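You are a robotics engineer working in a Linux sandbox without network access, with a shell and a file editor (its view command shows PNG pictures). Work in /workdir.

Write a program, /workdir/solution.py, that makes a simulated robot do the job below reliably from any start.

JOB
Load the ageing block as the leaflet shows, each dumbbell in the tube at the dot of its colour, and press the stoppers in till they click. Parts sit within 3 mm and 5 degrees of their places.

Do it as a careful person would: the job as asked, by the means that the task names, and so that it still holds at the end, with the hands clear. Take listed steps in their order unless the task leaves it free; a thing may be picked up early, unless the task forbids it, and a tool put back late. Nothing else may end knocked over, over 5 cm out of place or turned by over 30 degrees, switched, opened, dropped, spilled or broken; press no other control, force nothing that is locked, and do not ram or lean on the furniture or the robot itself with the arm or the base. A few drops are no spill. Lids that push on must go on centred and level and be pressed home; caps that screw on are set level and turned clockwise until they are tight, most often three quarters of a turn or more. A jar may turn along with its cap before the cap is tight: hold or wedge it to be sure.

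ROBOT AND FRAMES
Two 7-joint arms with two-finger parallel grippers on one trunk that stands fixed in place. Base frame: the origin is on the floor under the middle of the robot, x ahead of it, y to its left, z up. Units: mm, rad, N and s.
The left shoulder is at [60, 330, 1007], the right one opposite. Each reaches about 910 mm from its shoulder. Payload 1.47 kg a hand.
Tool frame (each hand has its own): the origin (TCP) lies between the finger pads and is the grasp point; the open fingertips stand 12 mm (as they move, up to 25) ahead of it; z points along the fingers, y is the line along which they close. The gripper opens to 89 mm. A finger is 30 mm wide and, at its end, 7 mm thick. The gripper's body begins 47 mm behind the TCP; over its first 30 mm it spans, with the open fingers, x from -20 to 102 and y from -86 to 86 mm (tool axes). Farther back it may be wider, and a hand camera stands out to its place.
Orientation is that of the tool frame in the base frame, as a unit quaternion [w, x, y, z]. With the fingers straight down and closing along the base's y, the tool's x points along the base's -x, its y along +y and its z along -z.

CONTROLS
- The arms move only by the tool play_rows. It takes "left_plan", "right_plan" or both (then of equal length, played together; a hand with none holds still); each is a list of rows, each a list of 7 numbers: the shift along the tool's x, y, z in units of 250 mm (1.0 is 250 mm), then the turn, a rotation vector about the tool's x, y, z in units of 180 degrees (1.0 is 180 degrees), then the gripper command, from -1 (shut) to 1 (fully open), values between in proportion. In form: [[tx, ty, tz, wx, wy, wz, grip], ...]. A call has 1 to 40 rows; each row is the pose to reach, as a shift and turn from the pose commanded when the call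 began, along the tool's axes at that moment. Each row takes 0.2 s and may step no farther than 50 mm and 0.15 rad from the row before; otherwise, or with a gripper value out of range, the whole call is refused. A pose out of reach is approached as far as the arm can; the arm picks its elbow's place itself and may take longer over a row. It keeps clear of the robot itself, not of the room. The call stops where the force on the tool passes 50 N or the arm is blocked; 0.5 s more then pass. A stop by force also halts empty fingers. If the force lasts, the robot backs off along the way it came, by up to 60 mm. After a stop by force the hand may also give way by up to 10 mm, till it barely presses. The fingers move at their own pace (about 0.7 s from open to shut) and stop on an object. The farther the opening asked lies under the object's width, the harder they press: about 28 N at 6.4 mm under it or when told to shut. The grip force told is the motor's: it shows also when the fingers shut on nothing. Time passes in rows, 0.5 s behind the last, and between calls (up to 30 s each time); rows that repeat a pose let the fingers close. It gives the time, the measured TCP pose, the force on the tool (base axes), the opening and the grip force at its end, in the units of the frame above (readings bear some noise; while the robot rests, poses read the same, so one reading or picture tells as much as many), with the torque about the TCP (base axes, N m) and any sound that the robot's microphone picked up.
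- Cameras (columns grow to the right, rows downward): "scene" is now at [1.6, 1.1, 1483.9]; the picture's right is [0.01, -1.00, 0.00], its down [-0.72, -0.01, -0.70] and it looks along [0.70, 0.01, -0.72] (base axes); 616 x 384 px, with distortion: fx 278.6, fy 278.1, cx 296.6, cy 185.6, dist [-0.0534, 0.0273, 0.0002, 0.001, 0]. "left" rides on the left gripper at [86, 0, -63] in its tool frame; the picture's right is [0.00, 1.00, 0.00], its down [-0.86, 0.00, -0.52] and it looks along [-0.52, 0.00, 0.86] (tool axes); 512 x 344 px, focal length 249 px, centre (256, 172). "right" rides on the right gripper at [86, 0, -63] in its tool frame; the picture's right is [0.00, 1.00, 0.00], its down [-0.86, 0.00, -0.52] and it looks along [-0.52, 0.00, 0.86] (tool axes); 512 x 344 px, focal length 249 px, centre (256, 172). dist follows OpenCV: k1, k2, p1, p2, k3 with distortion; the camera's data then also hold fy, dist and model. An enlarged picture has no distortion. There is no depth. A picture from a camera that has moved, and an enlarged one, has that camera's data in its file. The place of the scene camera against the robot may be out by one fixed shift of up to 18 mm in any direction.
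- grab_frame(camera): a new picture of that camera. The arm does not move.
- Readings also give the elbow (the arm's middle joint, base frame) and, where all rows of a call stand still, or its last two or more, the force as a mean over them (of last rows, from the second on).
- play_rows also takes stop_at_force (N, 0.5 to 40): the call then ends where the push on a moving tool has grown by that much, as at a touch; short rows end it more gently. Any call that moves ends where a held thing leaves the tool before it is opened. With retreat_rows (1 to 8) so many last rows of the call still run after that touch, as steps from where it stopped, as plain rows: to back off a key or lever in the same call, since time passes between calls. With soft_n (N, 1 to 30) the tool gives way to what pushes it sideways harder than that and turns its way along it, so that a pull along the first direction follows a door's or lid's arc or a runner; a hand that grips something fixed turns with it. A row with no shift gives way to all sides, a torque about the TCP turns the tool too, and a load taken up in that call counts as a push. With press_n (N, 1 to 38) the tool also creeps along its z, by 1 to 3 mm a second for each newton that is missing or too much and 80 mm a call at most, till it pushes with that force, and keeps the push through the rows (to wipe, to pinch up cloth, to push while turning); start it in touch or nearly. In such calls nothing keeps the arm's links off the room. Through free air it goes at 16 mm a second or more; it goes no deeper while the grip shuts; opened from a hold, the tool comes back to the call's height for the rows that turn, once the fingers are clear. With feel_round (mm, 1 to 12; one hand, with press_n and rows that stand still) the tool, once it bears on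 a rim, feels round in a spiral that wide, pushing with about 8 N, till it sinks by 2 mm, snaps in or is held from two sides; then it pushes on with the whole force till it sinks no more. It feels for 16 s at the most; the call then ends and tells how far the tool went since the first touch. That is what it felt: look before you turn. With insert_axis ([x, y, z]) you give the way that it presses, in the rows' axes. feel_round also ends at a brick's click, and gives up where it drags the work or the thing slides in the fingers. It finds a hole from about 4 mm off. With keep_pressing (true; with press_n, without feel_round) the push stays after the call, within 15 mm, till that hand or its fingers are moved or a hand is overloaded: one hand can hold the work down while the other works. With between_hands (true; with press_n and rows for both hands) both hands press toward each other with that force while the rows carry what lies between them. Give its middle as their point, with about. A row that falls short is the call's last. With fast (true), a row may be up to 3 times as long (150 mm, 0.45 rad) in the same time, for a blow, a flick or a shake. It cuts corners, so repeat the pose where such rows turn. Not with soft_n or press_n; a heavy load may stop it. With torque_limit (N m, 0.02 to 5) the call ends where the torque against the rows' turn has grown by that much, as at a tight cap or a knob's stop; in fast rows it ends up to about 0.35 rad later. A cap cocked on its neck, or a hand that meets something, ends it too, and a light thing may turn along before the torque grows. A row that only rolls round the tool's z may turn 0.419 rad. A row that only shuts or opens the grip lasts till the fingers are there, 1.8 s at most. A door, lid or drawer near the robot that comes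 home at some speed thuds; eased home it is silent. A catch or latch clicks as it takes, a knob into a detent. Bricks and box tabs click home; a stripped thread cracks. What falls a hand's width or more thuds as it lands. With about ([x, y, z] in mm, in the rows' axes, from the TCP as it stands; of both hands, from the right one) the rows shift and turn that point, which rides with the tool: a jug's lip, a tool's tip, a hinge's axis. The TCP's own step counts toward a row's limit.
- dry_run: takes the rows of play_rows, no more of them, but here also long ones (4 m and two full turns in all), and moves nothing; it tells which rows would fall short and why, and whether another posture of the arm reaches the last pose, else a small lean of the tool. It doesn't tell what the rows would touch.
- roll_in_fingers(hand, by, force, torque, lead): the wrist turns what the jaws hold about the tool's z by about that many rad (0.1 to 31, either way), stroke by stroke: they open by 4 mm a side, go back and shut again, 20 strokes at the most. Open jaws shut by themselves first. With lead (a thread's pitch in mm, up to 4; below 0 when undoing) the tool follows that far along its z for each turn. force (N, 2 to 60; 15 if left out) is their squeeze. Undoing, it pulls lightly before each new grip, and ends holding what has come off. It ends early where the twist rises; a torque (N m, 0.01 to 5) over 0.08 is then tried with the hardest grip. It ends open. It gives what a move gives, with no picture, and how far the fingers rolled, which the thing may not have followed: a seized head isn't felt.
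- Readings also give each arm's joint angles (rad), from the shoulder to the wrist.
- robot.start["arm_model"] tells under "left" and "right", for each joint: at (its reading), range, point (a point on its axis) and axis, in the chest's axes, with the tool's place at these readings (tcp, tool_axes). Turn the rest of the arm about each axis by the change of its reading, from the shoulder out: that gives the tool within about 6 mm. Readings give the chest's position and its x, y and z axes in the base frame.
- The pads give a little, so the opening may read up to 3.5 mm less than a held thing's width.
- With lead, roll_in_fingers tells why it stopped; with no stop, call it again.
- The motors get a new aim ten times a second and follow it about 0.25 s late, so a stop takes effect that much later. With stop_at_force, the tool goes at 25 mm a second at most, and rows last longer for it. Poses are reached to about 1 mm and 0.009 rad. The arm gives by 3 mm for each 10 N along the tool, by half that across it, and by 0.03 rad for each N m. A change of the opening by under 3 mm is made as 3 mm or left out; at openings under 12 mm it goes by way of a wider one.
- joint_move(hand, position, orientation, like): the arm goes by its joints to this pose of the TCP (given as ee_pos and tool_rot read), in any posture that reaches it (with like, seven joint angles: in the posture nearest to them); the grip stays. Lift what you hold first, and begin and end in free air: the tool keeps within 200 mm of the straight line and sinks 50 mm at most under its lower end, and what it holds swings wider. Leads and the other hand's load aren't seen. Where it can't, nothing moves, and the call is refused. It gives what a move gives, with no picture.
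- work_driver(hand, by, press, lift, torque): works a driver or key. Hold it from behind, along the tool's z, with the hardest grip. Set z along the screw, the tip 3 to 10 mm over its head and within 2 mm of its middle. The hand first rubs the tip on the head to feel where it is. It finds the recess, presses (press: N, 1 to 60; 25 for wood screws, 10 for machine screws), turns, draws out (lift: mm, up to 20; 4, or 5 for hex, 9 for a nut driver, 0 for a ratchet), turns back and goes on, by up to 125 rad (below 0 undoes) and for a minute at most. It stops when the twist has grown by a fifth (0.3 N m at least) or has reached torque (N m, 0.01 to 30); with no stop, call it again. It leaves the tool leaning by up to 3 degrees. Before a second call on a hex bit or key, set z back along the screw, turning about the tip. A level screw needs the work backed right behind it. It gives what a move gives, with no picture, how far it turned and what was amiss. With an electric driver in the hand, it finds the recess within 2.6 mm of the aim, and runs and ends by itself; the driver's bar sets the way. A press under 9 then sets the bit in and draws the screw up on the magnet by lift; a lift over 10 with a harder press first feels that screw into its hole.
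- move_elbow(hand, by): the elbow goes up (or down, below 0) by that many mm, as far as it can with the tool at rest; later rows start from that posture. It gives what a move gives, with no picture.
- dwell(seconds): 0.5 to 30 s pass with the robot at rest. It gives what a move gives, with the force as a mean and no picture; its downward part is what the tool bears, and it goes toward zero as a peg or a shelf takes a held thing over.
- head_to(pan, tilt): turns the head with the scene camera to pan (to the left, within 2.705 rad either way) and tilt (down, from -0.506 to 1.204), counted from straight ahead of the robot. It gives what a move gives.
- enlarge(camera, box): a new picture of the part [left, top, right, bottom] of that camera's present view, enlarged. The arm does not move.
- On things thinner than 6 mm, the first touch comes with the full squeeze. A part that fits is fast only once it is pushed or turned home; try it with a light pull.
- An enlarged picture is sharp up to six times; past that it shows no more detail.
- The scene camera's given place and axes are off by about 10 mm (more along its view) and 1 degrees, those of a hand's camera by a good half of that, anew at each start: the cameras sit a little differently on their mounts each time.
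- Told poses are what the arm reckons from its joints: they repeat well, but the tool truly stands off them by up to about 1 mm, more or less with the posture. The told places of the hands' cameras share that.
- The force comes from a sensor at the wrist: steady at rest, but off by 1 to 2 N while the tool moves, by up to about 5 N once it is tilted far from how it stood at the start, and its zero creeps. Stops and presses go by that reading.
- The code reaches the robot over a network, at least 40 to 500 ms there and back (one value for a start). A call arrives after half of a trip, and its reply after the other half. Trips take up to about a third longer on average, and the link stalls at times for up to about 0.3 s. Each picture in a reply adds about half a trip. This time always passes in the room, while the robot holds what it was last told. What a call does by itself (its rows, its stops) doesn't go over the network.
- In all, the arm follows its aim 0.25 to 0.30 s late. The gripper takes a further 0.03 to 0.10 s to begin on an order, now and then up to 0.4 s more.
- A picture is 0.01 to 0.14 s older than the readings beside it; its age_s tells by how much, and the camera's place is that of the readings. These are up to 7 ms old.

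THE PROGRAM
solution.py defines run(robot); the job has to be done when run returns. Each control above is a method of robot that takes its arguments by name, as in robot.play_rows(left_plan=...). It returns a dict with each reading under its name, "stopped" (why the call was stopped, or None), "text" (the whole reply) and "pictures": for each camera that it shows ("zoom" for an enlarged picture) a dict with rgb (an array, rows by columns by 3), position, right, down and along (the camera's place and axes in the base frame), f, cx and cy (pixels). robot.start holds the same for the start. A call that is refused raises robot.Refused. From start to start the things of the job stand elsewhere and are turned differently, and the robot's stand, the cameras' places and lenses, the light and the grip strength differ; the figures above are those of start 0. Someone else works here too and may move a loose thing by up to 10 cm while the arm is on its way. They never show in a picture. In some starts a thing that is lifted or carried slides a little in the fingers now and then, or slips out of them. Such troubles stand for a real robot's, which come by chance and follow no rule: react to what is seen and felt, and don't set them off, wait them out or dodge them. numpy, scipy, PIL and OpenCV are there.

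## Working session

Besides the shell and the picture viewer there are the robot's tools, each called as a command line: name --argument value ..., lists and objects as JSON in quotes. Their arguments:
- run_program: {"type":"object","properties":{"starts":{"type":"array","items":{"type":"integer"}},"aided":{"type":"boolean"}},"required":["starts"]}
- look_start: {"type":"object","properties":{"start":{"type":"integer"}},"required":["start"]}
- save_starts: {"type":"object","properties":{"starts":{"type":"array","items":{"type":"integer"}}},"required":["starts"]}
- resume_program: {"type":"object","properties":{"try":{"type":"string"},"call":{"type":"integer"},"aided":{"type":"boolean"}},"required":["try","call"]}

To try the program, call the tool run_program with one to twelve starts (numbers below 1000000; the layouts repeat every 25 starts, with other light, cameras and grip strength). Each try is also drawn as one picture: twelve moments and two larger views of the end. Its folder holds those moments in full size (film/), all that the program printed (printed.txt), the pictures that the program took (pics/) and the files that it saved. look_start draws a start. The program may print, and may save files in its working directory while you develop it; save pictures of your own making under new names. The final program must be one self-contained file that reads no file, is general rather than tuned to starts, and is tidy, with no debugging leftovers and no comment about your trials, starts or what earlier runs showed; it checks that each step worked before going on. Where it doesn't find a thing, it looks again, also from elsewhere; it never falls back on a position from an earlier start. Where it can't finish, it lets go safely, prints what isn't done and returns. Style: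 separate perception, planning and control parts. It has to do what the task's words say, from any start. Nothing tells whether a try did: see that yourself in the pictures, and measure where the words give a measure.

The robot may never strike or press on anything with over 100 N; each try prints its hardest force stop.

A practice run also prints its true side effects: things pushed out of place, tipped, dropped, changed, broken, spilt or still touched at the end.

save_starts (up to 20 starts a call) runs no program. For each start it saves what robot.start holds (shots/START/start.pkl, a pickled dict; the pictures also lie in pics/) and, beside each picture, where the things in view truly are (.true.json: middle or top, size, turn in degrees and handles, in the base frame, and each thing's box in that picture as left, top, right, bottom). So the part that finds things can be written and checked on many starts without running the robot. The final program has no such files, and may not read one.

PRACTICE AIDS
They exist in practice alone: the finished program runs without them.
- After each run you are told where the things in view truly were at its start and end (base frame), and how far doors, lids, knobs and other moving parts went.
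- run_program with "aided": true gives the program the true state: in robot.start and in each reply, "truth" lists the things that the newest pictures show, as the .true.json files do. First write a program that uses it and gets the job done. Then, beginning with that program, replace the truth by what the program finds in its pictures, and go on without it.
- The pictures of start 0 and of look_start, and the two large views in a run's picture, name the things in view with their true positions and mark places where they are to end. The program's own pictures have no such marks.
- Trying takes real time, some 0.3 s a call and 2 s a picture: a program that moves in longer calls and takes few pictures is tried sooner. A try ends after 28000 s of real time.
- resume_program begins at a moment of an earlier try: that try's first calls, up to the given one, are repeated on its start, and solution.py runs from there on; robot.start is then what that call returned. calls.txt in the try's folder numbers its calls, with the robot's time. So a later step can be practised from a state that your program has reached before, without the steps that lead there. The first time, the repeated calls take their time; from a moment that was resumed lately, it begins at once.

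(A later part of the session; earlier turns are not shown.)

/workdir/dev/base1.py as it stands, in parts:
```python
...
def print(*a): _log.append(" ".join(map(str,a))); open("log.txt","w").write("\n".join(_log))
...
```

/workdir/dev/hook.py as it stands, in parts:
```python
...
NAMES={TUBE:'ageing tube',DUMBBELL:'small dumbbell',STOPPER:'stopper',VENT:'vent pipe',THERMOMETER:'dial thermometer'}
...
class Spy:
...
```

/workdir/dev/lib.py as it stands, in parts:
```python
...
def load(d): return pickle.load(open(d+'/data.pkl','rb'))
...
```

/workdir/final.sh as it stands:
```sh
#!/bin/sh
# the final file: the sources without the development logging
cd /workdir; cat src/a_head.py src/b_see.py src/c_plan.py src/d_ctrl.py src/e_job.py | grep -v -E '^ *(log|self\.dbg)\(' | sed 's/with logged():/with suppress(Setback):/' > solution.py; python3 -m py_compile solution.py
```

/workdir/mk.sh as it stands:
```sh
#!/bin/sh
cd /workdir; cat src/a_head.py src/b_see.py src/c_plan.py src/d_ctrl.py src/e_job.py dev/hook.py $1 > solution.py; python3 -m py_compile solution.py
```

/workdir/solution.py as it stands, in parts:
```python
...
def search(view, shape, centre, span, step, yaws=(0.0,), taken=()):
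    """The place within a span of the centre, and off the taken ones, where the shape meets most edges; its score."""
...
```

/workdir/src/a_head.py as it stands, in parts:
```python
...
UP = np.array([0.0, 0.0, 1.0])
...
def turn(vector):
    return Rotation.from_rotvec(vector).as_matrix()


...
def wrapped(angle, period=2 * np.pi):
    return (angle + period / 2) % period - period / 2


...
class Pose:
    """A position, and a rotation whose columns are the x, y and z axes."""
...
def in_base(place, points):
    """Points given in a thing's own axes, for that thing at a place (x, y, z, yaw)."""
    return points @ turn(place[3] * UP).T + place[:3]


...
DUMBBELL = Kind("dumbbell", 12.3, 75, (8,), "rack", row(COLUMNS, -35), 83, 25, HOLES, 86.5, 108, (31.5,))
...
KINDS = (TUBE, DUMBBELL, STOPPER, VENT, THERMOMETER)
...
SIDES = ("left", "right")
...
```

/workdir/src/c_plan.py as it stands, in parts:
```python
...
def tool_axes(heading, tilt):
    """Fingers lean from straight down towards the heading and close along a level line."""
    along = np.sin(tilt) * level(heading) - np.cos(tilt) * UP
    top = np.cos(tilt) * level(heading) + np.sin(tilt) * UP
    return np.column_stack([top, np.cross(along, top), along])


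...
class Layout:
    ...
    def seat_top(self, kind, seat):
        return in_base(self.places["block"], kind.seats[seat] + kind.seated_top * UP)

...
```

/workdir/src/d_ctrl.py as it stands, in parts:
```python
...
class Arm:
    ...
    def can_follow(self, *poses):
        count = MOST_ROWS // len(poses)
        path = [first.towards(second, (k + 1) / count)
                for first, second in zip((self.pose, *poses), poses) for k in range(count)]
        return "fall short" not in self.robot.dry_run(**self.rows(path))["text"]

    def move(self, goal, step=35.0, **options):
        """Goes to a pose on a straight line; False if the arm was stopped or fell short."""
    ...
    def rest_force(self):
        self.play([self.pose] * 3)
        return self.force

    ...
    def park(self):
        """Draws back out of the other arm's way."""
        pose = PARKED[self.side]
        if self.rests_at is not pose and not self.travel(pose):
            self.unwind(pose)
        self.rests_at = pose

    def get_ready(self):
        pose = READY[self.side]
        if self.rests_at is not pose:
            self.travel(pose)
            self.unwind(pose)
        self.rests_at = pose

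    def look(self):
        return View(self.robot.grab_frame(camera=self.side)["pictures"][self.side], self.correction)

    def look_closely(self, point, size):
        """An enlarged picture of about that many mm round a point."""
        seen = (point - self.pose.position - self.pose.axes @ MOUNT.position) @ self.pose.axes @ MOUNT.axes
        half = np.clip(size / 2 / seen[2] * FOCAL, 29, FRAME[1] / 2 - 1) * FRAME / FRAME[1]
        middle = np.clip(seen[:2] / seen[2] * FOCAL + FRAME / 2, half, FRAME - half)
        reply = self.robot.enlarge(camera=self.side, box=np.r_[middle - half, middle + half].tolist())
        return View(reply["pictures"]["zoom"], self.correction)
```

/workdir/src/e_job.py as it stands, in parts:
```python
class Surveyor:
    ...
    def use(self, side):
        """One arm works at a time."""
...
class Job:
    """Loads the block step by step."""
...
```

resume_program --try "runs/034_start108" --call 414 --aided true

```text
start 108: the program ran to its end; ended at 958 s after 262 calls; force stops 0; side effects: none; picture: runs/037_start108/film.png
truly, at the start (base frame, mm): ageing block middle [668.0, 140.0, 855.0], turned 126.0 degrees; ageing tube middle [665.0, 537.0, 888.0], turned -78.0 degrees; vent pipe middle [727.0, -63.0, 873.0], turned -111.0 degrees; ageing tube middle [677.0, 484.0, 888.0], turned -78.0 degrees; small dumbbell middle [588.0, 520.0, 875.0], turned -78.0 degrees; vent pipe middle [711.0, -105.0, 873.0], turned -111.0 degrees; ageing tube middle [688.0, 431.0, 888.0], turned -78.0 degrees; small dumbbell middle [623.0, 362.0, 875.0], turned -78.0 degrees; vent pipe middle [695.0, -146.0, 873.0], turned -111.0 degrees; ageing tube middle [700.0, 379.0, 888.0], turned -78.0 degrees; small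 dumbbell middle [600.0, 467.0, 875.0], turned -78.0 degrees; vent pipe middle [679.0, -187.0, 873.0], turned -111.0 degrees; dial thermometer middle [663.0, -229.0, 875.0], turned -111.0 degrees; stopper middle [653.0, -44.0, 851.0], turned -111.0 degrees; stopper middle [633.0, -95.0, 851.0], turned -111.0 degrees; stopper middle [614.0, -145.0, 851.0], turned -111.0 degrees
truly, at the end (base frame, mm): ageing block middle [668.0, 140.0, 855.0], turned 126.0 degrees; ageing tube middle [631.0, 178.0, 888.0], turned -118.0 degrees; vent pipe middle [727.0, -63.0, 873.0], turned -111.0 degrees; ageing tube middle [659.0, 138.0, 888.0], turned -117.0 degrees; small dumbbell middle [689.0, 98.0, 879.0], turned -54.0 degrees; vent pipe middle [711.0, -104.0, 873.0], turned -111.0 degrees; ageing tube middle [690.0, 97.0, 888.0], turned -117.0 degrees; small dumbbell middle [660.0, 137.0, 879.0], turned -54.0 degrees; ageing tube middle [719.0, 56.0, 888.0], turned -102.0 degrees; small dumbbell middle [630.0, 179.0, 879.0], turned -56.0 degrees; stopper middle [719.0, 56.0, 939.0], turned -105.0 degrees; stopper middle [631.0, 178.0, 939.0], turned -96.0 degrees; stopper middle [614.0, -145.0, 851.0], turned -111.0 degrees; stopper middle [690.0, 97.0, 939.0], turned -94.0 degrees; leaflet middle [905.0, 170.0, 963.0], turned -85.0 degrees; parts board middle [640.0, 448.0, 845.0], turned -78.0 degrees
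truly, parts that move: third island drawer slides from 0 (shut) to 360 (open) mm: 0 at the start, 0 to 0 on the way, 0 at the end
Setback with stopper 1: it isn't in the fingers. Looking again.
Setback with stopper 2: it isn't in the fingers. Looking again.
Setback with stopper 4: it isn't in the fingers. Looking again.
U0 SB(stopper 0 it isn't in the fingers) U0 SB(stopper 1 it isn't in the fingers) U0 SB(stopper 3 it isn't in the fingers) {0, 1, 3} t=958
```

```bash
cd /workdir && grep -E "let go|SETB|locate|press|DONE|placed|STOP" runs/037_start108/log.txt | cut -c1-190
```

```text
 625.3   locate tube [ 0.83 -0.13  0.  ] 0.89 0.51
 642.1   locate stopper [-0.11 -0.04  0.  ] 1.19 0.99
 662.4 let go over (array([ 0.49, -1.71, -0.21]), 0, -51)
 663.4 !! SETBACK stopper 0 it isn't in the fingers
 678.9   locate stopper [ 0.98 -0.    0.  ] 1.18 0.99
 678.9   placed stopper 0 (array([ 0.55,  0.03, -0.21]), 0, -51)
 683.3   locate stopper [0.97 0.02 0.  ] 1.18 0.99
 720.2   press True [-0.19  0.32 21.28]
 730.0 DONE 0 (array([ 0.29,  0.27, -1.21]), 0, -51) (array([-0.71,  0.27, -0.71]), 0, -1) {0}
 749.1   locate tube [0.12 0.48 0.  ] 0.89 0.61
 763.8   locate stopper [0.38 0.41 0.  ] 1.23 0.99
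 787.4 let go sunk (array([ 0.49, -0.04, -1.21]), 0, -51)
 789.4 !! SETBACK stopper 1 it isn't in the fingers
 797.2   locate stopper [-0.03  0.48  0.  ] 1.21 1.00
 797.2   placed stopper 1 (array([-0.46,  0.51, -0.21]), 0, -40)
 801.8   locate stopper [-0.03  0.5   0.  ] 1.20 1.00
 827.7   press True [ 0.05 -0.59 22.14]
 837.8 DONE 1 (array([ 0.56,  0.51, -1.21]), 0, -40) (array([-0.44,  1.51, -0.71]), 0, 0) {0, 1}
 847.6   locate tube [-0.19  0.71  0.  ] 0.91 0.49
 863.2   locate stopper [ 0.29 -0.08  0.  ] 1.16 0.99
 886.4 let go high (array([ 0.6 , -1.42, -1.21]), 0, -51)
 887.4 !! SETBACK stopper 3 it isn't in the fingers
 904.2   locate stopper [0.52 1.03 0.  ] 1.16 1.00
 904.2   placed stopper 3 (array([-0.22,  1.34, -0.21]), 0, -42)
 908.6   locate stopper [0.49 1.03 0.  ] 1.16 1.00
 947.1   press True [ 0.14  0.   20.75]
 958.0 DONE 3 (array([ 0.29,  0.46, -1.21]), 0, -42) (array([-0.71,  1.46, -0.71]), 0, -2) {0, 1, 3}
```

```bash
cd /workdir && ./final.sh && cp solution.py /tmp/final_v1.py && grep -c -E "log\(|dbg|truth" solution.py; grep -n "log(" solution.py
```

```text
2
145:        self.tones = np.log(self.rgb + 20)
315:        tones = np.log(np.array(colours) + 10)
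```

run_program --starts '[12,13,14,15,16]'

```text
start 12: the program ran to its end; ended at 1468 s after 1008 calls; force stops 0; side effects: none; picture: runs/038_start12/film.png
truly, at the start (base frame, mm): ageing block middle [686.0, 62.0, 855.0], turned -116.0 degrees; ageing tube middle [725.0, 408.0, 888.0], turned -101.0 degrees; small dumbbell middle [627.0, 317.0, 875.0], turned -101.0 degrees; vent pipe middle [745.0, -168.0, 873.0], turned -88.0 degrees; ageing tube middle [714.0, 355.0, 888.0], turned -101.0 degrees; small dumbbell middle [647.0, 423.0, 875.0], turned -101.0 degrees; vent pipe middle [747.0, -212.0, 873.0], turned -88.0 degrees; ageing tube middle [704.0, 302.0, 888.0], turned -101.0 degrees; small dumbbell middle [616.0, 264.0, 875.0], turned -101.0 degrees; vent pipe middle [748.0, -256.0, 873.0], turned -88.0 degrees; ageing tube middle [694.0, 249.0, 888.0], turned -101.0 degrees; small dumbbell middle [637.0, 370.0, 875.0], turned -101.0 degrees; vent pipe middle [750.0, -300.0, 873.0], turned -88.0 degrees; dial thermometer middle [752.0, -345.0, 875.0], turned -88.0 degrees; stopper middle [670.0, -180.0, 851.0], turned -88.0 degrees; stopper middle [672.0, -234.0, 851.0], turned -88.0 degrees
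truly, at the end (base frame, mm): ageing block middle [686.0, 62.0, 855.0], turned -116.0 degrees; ageing tube middle [671.0, 12.0, 888.0], turned -126.0 degrees; vent pipe middle [736.0, 147.0, 956.0], turned -74.0 degrees; ageing tube middle [692.0, 57.0, 888.0], turned -116.0 degrees; vent pipe middle [714.0, 103.0, 956.0], turned -75.0 degrees; ageing tube middle [714.0, 102.0, 888.0], turned -116.0 degrees; vent pipe middle [731.0, -99.0, 838.0], turned -111.0 degrees; ageing tube middle [736.0, 147.0, 888.0], turned -105.0 degrees; vent pipe middle [692.0, 58.0, 956.0], turned -50.0 degrees; dial thermometer middle [648.0, -34.0, 875.0], turned -58.0 degrees; stopper middle [736.0, 147.0, 939.0], turned -65.0 degrees; stopper middle [714.0, 102.0, 939.0], turned -88.0 degrees; stopper middle [692.0, 57.0, 939.0], turned -78.0 degrees; stopper middle [671.0, 12.0, 939.0], turned -59.0 degrees; parts board middle [666.0, 337.0, 845.0], turned -101.0 degrees
Setback with vent pipe 3: stopped in row 9 (right hand): the held thing left the tool; the commanded pose is now the measured one. Looking again.
Setback with vent pipe 4: there is none within reach. Looking again.
Setback with vent pipe 4: there is none within reach. Looking again.
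Setback with vent pipe 4: there is none within reach. Looking again.
Setback with vent pipe 4: there is none within reach. Looking again.
Giving up vent pipe 4: all attempts failed.
Not done: vent pipe 4 isn't loaded; dumbbell 3 wasn't seen upright and centred.

start 13: the program ran to its end; ended at 1840 s after 1024 calls; force stops 0; side effects: none; picture: runs/038_start13/film.png
truly, at the start (base frame, mm): ageing block middle [693.0, 38.0, 855.0], turned 84.0 degrees; ageing tube middle [654.0, 432.0, 888.0], turned -86.0 degrees; small dumbbell middle [582.0, 319.0, 875.0], turned -86.0 degrees; vent pipe middle [680.0, -174.0, 873.0], turned -83.0 degrees; ageing tube middle [657.0, 378.0, 888.0], turned -86.0 degrees; small dumbbell middle [575.0, 427.0, 875.0], turned -86.0 degrees; vent pipe middle [686.0, -217.0, 873.0], turned -83.0 degrees; ageing tube middle [661.0, 324.0, 888.0], turned -86.0 degrees; small dumbbell middle [585.0, 265.0, 875.0], turned -86.0 degrees; vent pipe middle [691.0, -261.0, 873.0], turned -83.0 degrees; ageing tube middle [664.0, 270.0, 888.0], turned -86.0 degrees; small dumbbell middle [579.0, 373.0, 875.0], turned -86.0 degrees; vent pipe middle [696.0, -305.0, 873.0], turned -83.0 degrees; dial thermometer middle [702.0, -349.0, 875.0], turned -83.0 degrees; stopper middle [606.0, -192.0, 851.0], turned -83.0 degrees; stopper middle [613.0, -245.0, 851.0], turned -83.0 degrees
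truly, at the end (base frame, mm): ageing block middle [693.0, 38.0, 855.0], turned 84.0 degrees; ageing tube middle [675.0, -58.0, 888.0], turned -117.0 degrees; small dumbbell middle [677.0, -58.0, 879.0], turned -96.0 degrees; vent pipe middle [689.0, 92.0, 956.0], turned -79.0 degrees; ageing tube middle [680.0, -9.0, 888.0], turned -162.0 degrees; small dumbbell middle [679.0, -9.0, 879.0], turned -97.0 degrees; vent pipe middle [685.0, 42.0, 956.0], turned -77.0 degrees; ageing tube middle [685.0, 42.0, 888.0], turned -110.0 degrees; small dumbbell middle [685.0, 42.0, 879.0], turned -95.0 degrees; vent pipe middle [680.0, -8.0, 956.0], turned -69.0 degrees; ageing tube middle [690.0, 91.0, 888.0], turned -132.0 degrees; vent pipe middle [675.0, -58.0, 956.0], turned -109.0 degrees; dial thermometer middle [694.0, 142.0, 875.0], turned -94.0 degrees; stopper middle [690.0, 91.0, 939.0], turned -63.0 degrees; stopper middle [685.0, 42.0, 939.0], turned -88.0 degrees; stopper middle [675.0, -58.0, 939.0], turned -54.0 degrees
The block is loaded.

start 14: the program ran to its end; ended at 2052 s after 1095 calls; force stops 0; side effects: none; picture: runs/038_start14/film.png
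truly, at the start (base frame, mm): ageing block middle [653.0, 37.0, 855.0], turned -149.0 degrees; ageing tube middle [645.0, 440.0, 888.0], turned -89.0 degrees; small dumbbell middle [568.0, 331.0, 875.0], turned -89.0 degrees; vent pipe middle [678.0, -138.0, 873.0], turned -86.0 degrees; ageing tube middle [646.0, 386.0, 888.0], turned -89.0 degrees; small dumbbell middle [566.0, 439.0, 875.0], turned -89.0 degrees; vent pipe middle [681.0, -182.0, 873.0], turned -86.0 degrees; ageing tube middle [647.0, 332.0, 888.0], turned -89.0 degrees; small dumbbell middle [569.0, 277.0, 875.0], turned -89.0 degrees; vent pipe middle [684.0, -226.0, 873.0], turned -86.0 degrees; ageing tube middle [648.0, 278.0, 888.0], turned -89.0 degrees; small dumbbell middle [567.0, 385.0, 875.0], turned -89.0 degrees; vent pipe middle [687.0, -270.0, 873.0], turned -86.0 degrees; dial thermometer middle [690.0, -315.0, 875.0], turned -86.0 degrees; stopper middle [602.0, -153.0, 851.0], turned -86.0 degrees; stopper middle [606.0, -207.0, 851.0], turned -86.0 degrees
truly, at the end (base frame, mm): ageing block middle [653.0, 37.0, 855.0], turned -149.0 degrees; ageing tube middle [613.0, 3.0, 888.0], turned -94.0 degrees; vent pipe middle [740.0, 80.0, 956.0], turned -72.0 degrees; ageing tube middle [655.0, 29.0, 888.0], turned -85.0 degrees; vent pipe middle [699.0, 55.0, 956.0], turned -80.0 degrees; ageing tube middle [741.0, 80.0, 888.0], turned -104.0 degrees; vent pipe middle [655.0, 29.0, 956.0], turned -77.0 degrees; ageing tube middle [699.0, 55.0, 888.0], turned -78.0 degrees; small dumbbell middle [612.0, 3.0, 879.0], turned -149.0 degrees; vent pipe middle [613.0, 3.0, 956.0], turned -103.0 degrees; dial thermometer middle [569.0, -24.0, 875.0], turned -66.0 degrees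; stopper middle [699.0, 55.0, 939.0], turned -76.0 degrees; stopper middle [741.0, 80.0, 939.0], turned -61.0 degrees; stopper middle [655.0, 29.0, 939.0], turned -95.0 degrees; stopper middle [613.0, 3.0, 939.0], turned -67.0 degrees; parts board middle [602.0, 358.0, 845.0], turned -89.0 degrees
The block is loaded.

start 15: the program ran to its end; ended at 1420 s after 899 calls; force stops 0; side effects: none; picture: runs/038_start15/film.png
truly, at the start (base frame, mm): ageing block middle [605.0, 44.0, 855.0], turned 2.0 degrees; ageing tube middle [686.0, 395.0, 888.0], turned -95.0 degrees; small dumbbell middle [597.0, 295.0, 875.0], turned -95.0 degrees; vent pipe middle [591.0, -92.0, 873.0], turned -64.0 degrees; ageing tube middle [681.0, 341.0, 888.0], turned -95.0 degrees; small dumbbell middle [607.0, 402.0, 875.0], turned -95.0 degrees; vent pipe middle [610.0, -131.0, 873.0], turned -64.0 degrees; ageing tube middle [676.0, 287.0, 888.0], turned -95.0 degrees; small dumbbell middle [592.0, 241.0, 875.0], turned -95.0 degrees; vent pipe middle [629.0, -171.0, 873.0], turned -64.0 degrees; ageing tube middle [670.0, 233.0, 888.0], turned -95.0 degrees; small dumbbell middle [602.0, 348.0, 875.0], turned -95.0 degrees; vent pipe middle [648.0, -210.0, 873.0], turned -64.0 degrees; dial thermometer middle [668.0, -251.0, 875.0], turned -64.0 degrees; stopper middle [526.0, -133.0, 851.0], turned -64.0 degrees; stopper middle [550.0, -182.0, 851.0], turned -64.0 degrees
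truly, at the end (base frame, mm): ageing block middle [605.0, 44.0, 855.0], turned 2.0 degrees; ageing tube middle [507.0, 49.0, 888.0], turned -117.0 degrees; vent pipe middle [657.0, 55.0, 956.0], turned -54.0 degrees; ageing tube middle [557.0, 50.0, 888.0], turned -111.0 degrees; vent pipe middle [608.0, 53.0, 956.0], turned -51.0 degrees; ageing tube middle [607.0, 53.0, 888.0], turned -111.0 degrees; vent pipe middle [557.0, 51.0, 956.0], turned -45.0 degrees; ageing tube middle [657.0, 54.0, 888.0], turned -111.0 degrees; small dumbbell middle [654.0, 54.0, 879.0], turned -178.0 degrees; vent pipe middle [506.0, 49.0, 956.0], turned -46.0 degrees; dial thermometer middle [707.0, 56.0, 875.0], turned -69.0 degrees; stopper middle [657.0, 54.0, 939.0], turned -55.0 degrees; stopper middle [607.0, 53.0, 939.0], turned -49.0 degrees; stopper middle [557.0, 50.0, 939.0], turned -49.0 degrees; stopper middle [507.0, 49.0, 939.0], turned -49.0 degrees; parts board middle [634.0, 318.0, 845.0], turned -95.0 degrees
The block is loaded.

start 16: the program ran to its end; ended at 1625 s after 962 calls; force stops 0; side effects: none; picture: runs/038_start16/film.png
truly, at the start (base frame, mm): ageing block middle [602.0, 63.0, 855.0], turned -167.0 degrees; ageing tube middle [671.0, 425.0, 888.0], turned -83.0 degrees; small dumbbell middle [606.0, 308.0, 875.0], turned -83.0 degrees; vent pipe middle [646.0, -111.0, 873.0], turned -77.0 degrees; ageing tube middle [678.0, 371.0, 888.0], turned -83.0 degrees; vent pipe middle [656.0, -154.0, 873.0], turned -77.0 degrees; ageing tube middle [684.0, 317.0, 888.0], turned -83.0 degrees; small dumbbell middle [612.0, 254.0, 875.0], turned -83.0 degrees; vent pipe middle [666.0, -197.0, 873.0], turned -77.0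 degrees; ageing tube middle [690.0, 264.0, 888.0], turned -83.0 degrees; small dumbbell middle [599.0, 362.0, 875.0], turned -83.0 degrees; vent pipe middle [675.0, -240.0, 873.0], turned -77.0 degrees; dial thermometer middle [685.0, -284.0, 875.0], turned -77.0 degrees; stopper middle [574.0, -136.0, 851.0], turned -77.0 degrees; stopper middle [586.0, -189.0, 851.0], turned -77.0 degrees; stopper middle [598.0, -242.0, 851.0], turned -77.0 degrees
truly, at the end (base frame, mm): ageing block middle [602.0, 63.0, 855.0], turned -167.0 degrees; ageing tube middle [651.0, 66.0, 888.0], turned -98.0 degrees; vent pipe middle [699.0, 78.0, 956.0], turned -73.0 degrees; ageing tube middle [700.0, 77.0, 888.0], turned -103.0 degrees; vent pipe middle [650.0, 67.0, 956.0], turned -68.0 degrees; ageing tube middle [602.0, 55.0, 888.0], turned -99.0 degrees; vent pipe middle [602.0, 56.0, 956.0], turned -67.0 degrees; ageing tube middle [553.0, 44.0, 888.0], turned -88.0 degrees; small dumbbell middle [554.0, 45.0, 879.0], turned -167.0 degrees; vent pipe middle [554.0, 44.0, 956.0], turned -95.0 degrees; dial thermometer middle [504.0, 32.0, 875.0], turned -57.0 degrees; stopper middle [651.0, 66.0, 939.0], turned -74.0 degrees; stopper middle [700.0, 77.0, 939.0], turned -58.0 degrees; stopper middle [602.0, 55.0, 939.0], turned -58.0 degrees; stopper middle [553.0, 44.0, 939.0], turned -57.0 degrees; parts board middle [637.0, 339.0, 845.0], turned -83.0 degrees
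The block is loaded.
```

View /workdir/runs/038_start12/film.png

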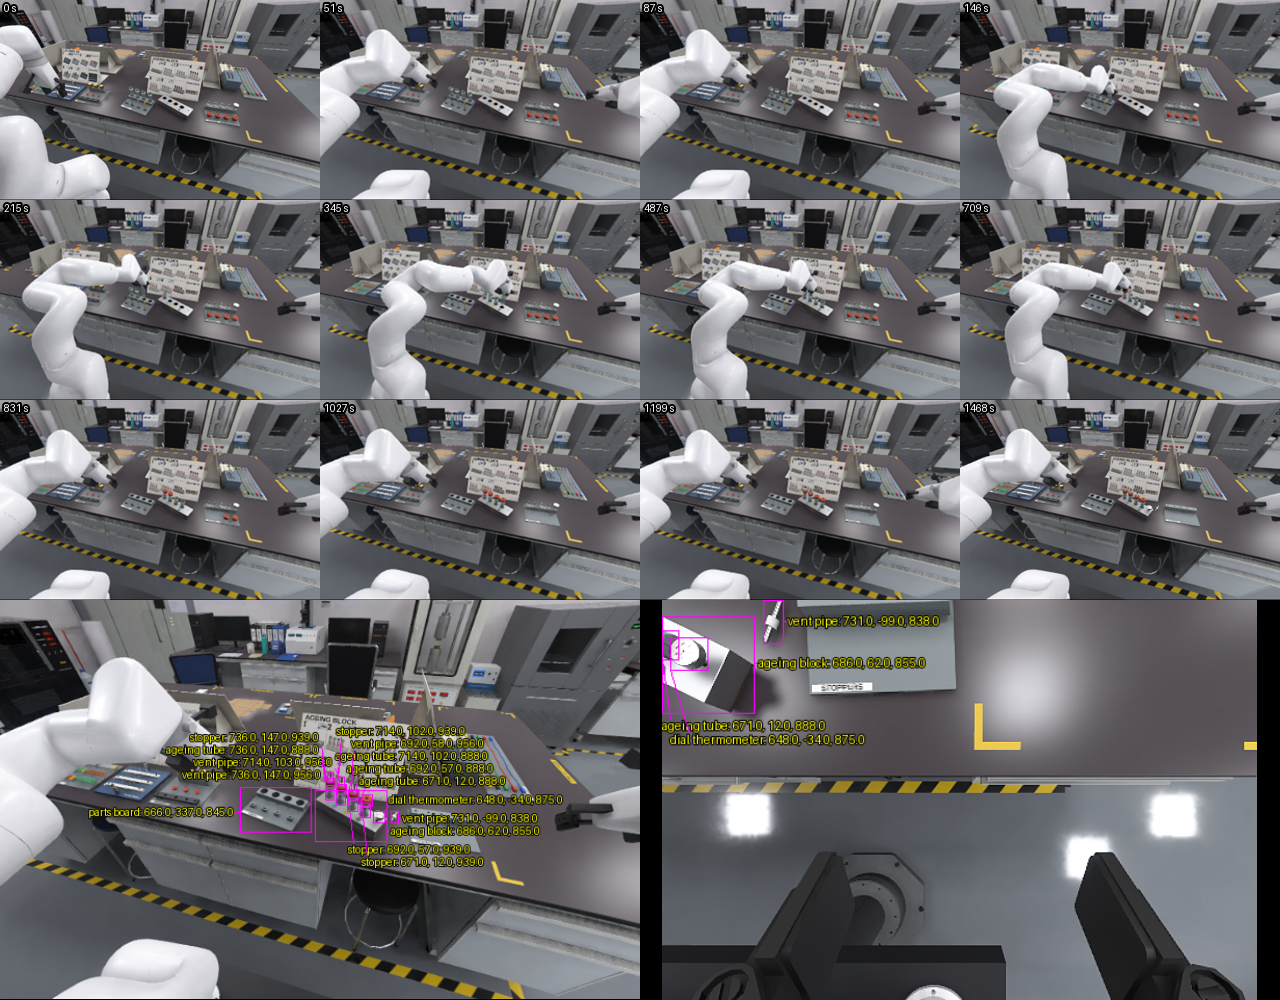

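```bash
cd /workdir; for s in 12 13 14 15 16; do tail -1 runs/038_start$s/calls.txt; done; ls runs/038_start12/pics | grep zoom | grep png | tr '\n' ' '
```

```text
1008 1467.5 s play_rows
1024 1840.1 s play_rows
1095 2052.2 s play_rows
899 1419.7 s play_rows
962 1625.3 s play_rows
1003_zoom.png 1012_zoom.png 1021_zoom.png 1034_zoom.png 1044_zoom.png 1068_zoom.png 115_zoom.png 146_zoom.png 157_zoom.png 186_zoom.png 197_zoom.png 224_zoom.png 235_zoom.png 263_zoom.png 273_zoom.png 290_zoom.png 312_zoom.png 318_zoom.png 328_zoom.png 342_zoom.png 360_zoom.png 366_zoom.png 377_zoom.png 393_zoom.png 414_zoom.png 421_zoom.png 431_zoom.png 447_zoom.png 470_zoom.png 476_zoom.png 482_zoom.png 488_zoom.png 498_zoom.png 541_zoom.png 547_zoom.png 553_zoom.png 565_zoom.png 607_zoom.png 618_zoom.png 624_zoom.png 635_zoom.png 678_zoom.png 688_zoom.png 694_zoom.png 705_zoom.png 746_zoom.png 757_zoom.png 768_zoom.png 802_zoom.png 812_zoom.png 823_zoom.png 854_zoom.png 863_zoom.png 875_zoom.png 899_zoom.png 909_zoom.png 911_zoom.png 916_zoom.png 918_zoom.png 924_zoom.png 930_zoom.png 936_zoom.png 946_zoom.png 957_zoom.png 985_zoom.png 994_zoom.png 
```

```bash
cd /workdir && cat > dev/inspect_end.py <<'E'
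# dev: resumed at the end of a try; reports the true offsets (mm, block axes) and tilts of every part
def run(robot):
    job=Job(Spy(robot));L=job.layout;seen={}
    def take():
        for t in G['truth']: seen[t['name'],tuple(t['centre'])]=t
    G['truth']=robot.grab_frame(camera='scene')['truth'];take()
    B=[t for t in G['truth'] if t['name']=='ageing block'][0]
    L.places['block']=b=np.array([*B['centre'][:2],830,np.radians(B['yaw'])]);L.stock={};L.loaded={(k,s) for k in KINDS for s in range(len(k.seats))}
    mid=in_base(b,np.array([-23,8,70.]));opts=[]
    for y in (150,300,450,600):
        for side,sg in zip(SIDES,(1,-1)):
            p=np.array([400.,sg*y,1080.]);h=np.arctan2(*(mid-p)[1::-1]);opts.append((abs(abs(wrapped(h-b[3],np.pi))-0.9),side,Pose(p,tool_axes(h,np.radians(76)))))
    for c,side,pose in sorted(opts,key=lambda o:o[0]):
        arm=job.surveyor.use(side);arm.get_ready()
        if not arm.can_follow(pose): continue
        arm.move(pose);arm.rest_force();arm.look();take()
        for k in range(4): arm.look_closely(L.seat_top(DUMBBELL,k)-10*UP,70);take()
        arm.park()
        if sum(n=='small dumbbell' for n,_ in seen)>=4: break
    for kind in KINDS:
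        o=[]
        for s in range(len(kind.seats)):
            c=L.seat_top(kind,s)-kind.length/2*UP;T=[t for (n,p),t in seen.items() if n==NAMES[kind] and np.linalg.norm(p-c)<20]
            if not T: o.append('?');continue
            e=(T[-1]['centre']-c)@turn(b[3]*UP)
            o.append('(%.1f,%.1f)/%d'%(*e[:2],T[-1]['tilt']) if kind is DUMBBELL else '%.1f/%d'%(np.linalg.norm(e),T[-1]['tilt']))
        print(kind.name,*o,end='; ')
    pickle.dump(G['snaps'],open('snaps.pkl','wb'))
E
./mk.sh dev/inspect_end.py
```

```text
(no output)
```

resume_program --try "runs/038_start12" --call 1008 --aided true

```text
start 12: the program ran to its end; ended at 1479 s after 13 calls; force stops 0; side effects: none; picture: runs/039_start12/film.png
truly, at the start (base frame, mm): ageing block middle [686.0, 62.0, 855.0], turned -116.0 degrees; ageing tube middle [725.0, 408.0, 888.0], turned -101.0 degrees; small dumbbell middle [627.0, 317.0, 875.0], turned -101.0 degrees; vent pipe middle [745.0, -168.0, 873.0], turned -88.0 degrees; ageing tube middle [714.0, 355.0, 888.0], turned -101.0 degrees; small dumbbell middle [647.0, 423.0, 875.0], turned -101.0 degrees; vent pipe middle [747.0, -212.0, 873.0], turned -88.0 degrees; ageing tube middle [704.0, 302.0, 888.0], turned -101.0 degrees; small dumbbell middle [616.0, 264.0, 875.0], turned -101.0 degrees; vent pipe middle [748.0, -256.0, 873.0], turned -88.0 degrees; ageing tube middle [694.0, 249.0, 888.0], turned -101.0 degrees; small dumbbell middle [637.0, 370.0, 875.0], turned -101.0 degrees; vent pipe middle [750.0, -300.0, 873.0], turned -88.0 degrees; dial thermometer middle [752.0, -345.0, 875.0], turned -88.0 degrees; stopper middle [670.0, -180.0, 851.0], turned -88.0 degrees; stopper middle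 [672.0, -234.0, 851.0], turned -88.0 degrees
truly, at the end (base frame, mm): ageing block middle [686.0, 62.0, 855.0], turned -116.0 degrees; ageing tube middle [671.0, 12.0, 888.0], turned -126.0 degrees; small dumbbell middle [737.0, 147.0, 879.0], turned -116.0 degrees; vent pipe middle [736.0, 147.0, 956.0], turned -74.0 degrees; ageing tube middle [692.0, 57.0, 888.0], turned -116.0 degrees; small dumbbell middle [715.0, 103.0, 879.0], turned -116.0 degrees; vent pipe middle [714.0, 103.0, 956.0], turned -75.0 degrees; ageing tube middle [714.0, 102.0, 888.0], turned -116.0 degrees; small dumbbell middle [691.0, 54.0, 879.0], turned -117.0 degrees; vent pipe middle [731.0, -99.0, 838.0], turned -111.0 degrees; ageing tube middle [736.0, 147.0, 888.0], turned -105.0 degrees; small dumbbell middle [670.0, 12.0, 879.0], turned -117.0 degrees; vent pipe middle [692.0, 58.0, 956.0], turned -50.0 degrees; dial thermometer middle [648.0, -34.0, 875.0], turned -58.0 degrees; stopper middle [736.0, 147.0, 939.0], turned -65.0 degrees; stopper middle [714.0, 102.0, 939.0], turned -88.0 degrees
tube 0.5/0 0.4/0 0.4/0 0.7/0; dumbbell (-0.8,0.6)/0 (-1.6,0.1)/0 (3.0,0.0)/0 (-0.0,-0.5)/0; stopper 0.7/0 0.7/0 0.7/0 0.8/0; vent pipe 1.1/0 1.7/0 1.7/0 ?; thermometer 0.6/2;
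```

resume_program --try "runs/038_start15" --call 899 --aided true

```text
start 15: the program ran to its end; ended at 1432 s after 13 calls; force stops 0; side effects: none; picture: runs/040_start15/film.png
truly, at the start (base frame, mm): ageing block middle [605.0, 44.0, 855.0], turned 2.0 degrees; ageing tube middle [686.0, 395.0, 888.0], turned -95.0 degrees; small dumbbell middle [597.0, 295.0, 875.0], turned -95.0 degrees; vent pipe middle [591.0, -92.0, 873.0], turned -64.0 degrees; ageing tube middle [681.0, 341.0, 888.0], turned -95.0 degrees; small dumbbell middle [607.0, 402.0, 875.0], turned -95.0 degrees; vent pipe middle [610.0, -131.0, 873.0], turned -64.0 degrees; ageing tube middle [676.0, 287.0, 888.0], turned -95.0 degrees; small dumbbell middle [592.0, 241.0, 875.0], turned -95.0 degrees; vent pipe middle [629.0, -171.0, 873.0], turned -64.0 degrees; ageing tube middle [670.0, 233.0, 888.0], turned -95.0 degrees; small dumbbell middle [602.0, 348.0, 875.0], turned -95.0 degrees; vent pipe middle [648.0, -210.0, 873.0], turned -64.0 degrees; dial thermometer middle [668.0, -251.0, 875.0], turned -64.0 degrees; stopper middle [526.0, -133.0, 851.0], turned -64.0 degrees; stopper middle [550.0, -182.0, 851.0], turned -64.0 degrees
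truly, at the end (base frame, mm): ageing block middle [605.0, 44.0, 855.0], turned 2.0 degrees; ageing tube middle [507.0, 49.0, 888.0], turned -117.0 degrees; small dumbbell middle [507.0, 49.0, 879.0], turned -178.0 degrees; vent pipe middle [657.0, 55.0, 956.0], turned -54.0 degrees; ageing tube middle [557.0, 50.0, 888.0], turned -111.0 degrees; small dumbbell middle [557.0, 51.0, 879.0], turned -178.0 degrees; vent pipe middle [608.0, 53.0, 956.0], turned -51.0 degrees; ageing tube middle [607.0, 53.0, 888.0], turned -111.0 degrees; small dumbbell middle [607.0, 53.0, 879.0], turned -178.0 degrees; vent pipe middle [557.0, 51.0, 956.0], turned -45.0 degrees; ageing tube middle [657.0, 54.0, 888.0], turned -111.0 degrees; small dumbbell middle [654.0, 54.0, 879.0], turned -178.0 degrees; vent pipe middle [506.0, 49.0, 956.0], turned -46.0 degrees; dial thermometer middle [707.0, 56.0, 875.0], turned -69.0 degrees; stopper middle [657.0, 54.0, 939.0], turned -55.0 degrees; stopper middle [607.0, 53.0, 939.0], turned -49.0 degrees
tube 0.5/0 0.4/0 1.0/0 0.4/0; dumbbell (0.2,0.4)/0 (0.3,0.7)/0 (0.3,0.9)/0 (-2.7,0.3)/0; stopper ? 0.6/0 1.1/0 0.6/0; vent pipe 1.3/0 1.2/0 1.9/0 1.6/0; thermometer 1.2/2;
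```

```bash
cd /workdir && ./final.sh && cmp solution.py /tmp/final_v1.py && echo restored; ls runs | tail -8; cat > dev/t_which.py <<'E'
exec(open('dev/lib.py').read())
import json,re
# which way each dumbbell was held in an unaided try, from the hand camera's axes in its enlarged pictures
for d in sys.argv[1:]:
    print(d)
    for f in sorted(glob.glob(d+'/pics/*_zoom.json'),key=lambda f:int(re.search(r'(\d+)_zoom',f)[1])):
        n=int(re.search(r'(\d+)_zoom',f)[1])
        if not 275<n<500: continue
        j=json.load(open(f));r=np.array(j['right']);a=np.array(j['along'])
        print('  ',n,np.round(j['position']),'heading %.0f'%np.degrees(np.arctan2(r[0],-r[1])),'f %.0f'%j['f'],'along z %.2f'%a[2])
E
python3 dev/t_which.py runs/038_start12 runs/038_start15
```

```text
restored
037_start108
038_start12
038_start13
038_start14
038_start15
038_start16
039_start12
040_start15
runs/038_start12
   290 [ 772.  131. 1140.] heading -26 f 1475 along z -1.00
   312 [ 736.  149. 1106.] heading -15 f 1450 along z -1.00
   318 [ 734.  148. 1106.] heading -15 f 1450 along z -1.00
   328 [ 686.  417. 1062.] heading -11 f 988 along z -1.00
   342 [ 749.   86. 1140.] heading -26 f 1475 along z -1.00
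   360 [ 713.  104. 1105.] heading -20 f 1447 along z -1.00
   366 [ 712.  103. 1107.] heading -20 f 1455 along z -1.00
   377 [ 655.  256. 1062.] heading -11 f 989 along z -1.00
   393 [ 727.   41. 1139.] heading -26 f 1475 along z -1.00
   414 [ 690.   58. 1106.] heading -25 f 1455 along z -1.00
   421 [ 690.   58. 1106.] heading -26 f 1449 along z -1.00
   431 [ 675.  364. 1062.] heading -11 f 986 along z -1.00
   447 [ 705.   -3. 1141.] heading -26 f 1475 along z -1.00
   470 [ 669.   14. 1106.] heading -25 f 1450 along z -1.00
   476 [ 669.   14. 1106.] heading -25 f 1450 along z -1.00
   482 [ 734.  149. 1106.] heading -15 f 1449 along z -1.00
   488 [ 734.  148. 1106.] heading -15 f 831 along z -1.00
   498 [ 687. -198. 1016.] heading -45 f 690 along z -0.99
runs/038_start15
   287 [ 658.   14. 1140.] heading -88 f 1475 along z -1.00
   310 [ 658.   55. 1107.] heading -25 f 1455 along z -1.00
   316 [ 658.   57. 1107.] heading -25 f 1455 along z -1.00
   326 [ 633.  238. 1062.] heading -5 f 986 along z -1.00
   339 [ 609.   13. 1141.] heading -88 f 1474 along z -1.00
   361 [ 608.   54. 1106.] heading -25 f 1444 along z -1.00
   367 [ 607.   54. 1107.] heading -25 f 1450 along z -1.00
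   378 [ 650.  401. 1062.] heading -5 f 989 along z -1.00
   394 [ 559.   10. 1141.] heading -88 f 1474 along z -1.00
   417 [ 558.   51. 1106.] heading -30 f 1447 along z -1.00
   423 [ 558.   52. 1106.] heading -30 f 1452 along z -1.00
   433 [ 639.  292. 1063.] heading -5 f 987 along z -1.00
   450 [ 510.   10. 1141.] heading -88 f 1474 along z -1.00
   472 [ 508.   50. 1107.] heading -30 f 1455 along z -1.00
   478 [ 507.   50. 1106.] heading -30 f 1448 along z -1.00
   484 [ 657.   55. 1106.] heading -25 f 1450 along z -1.00
   490 [ 658.   55. 1108.] heading -25 f 832 along z -1.00
```

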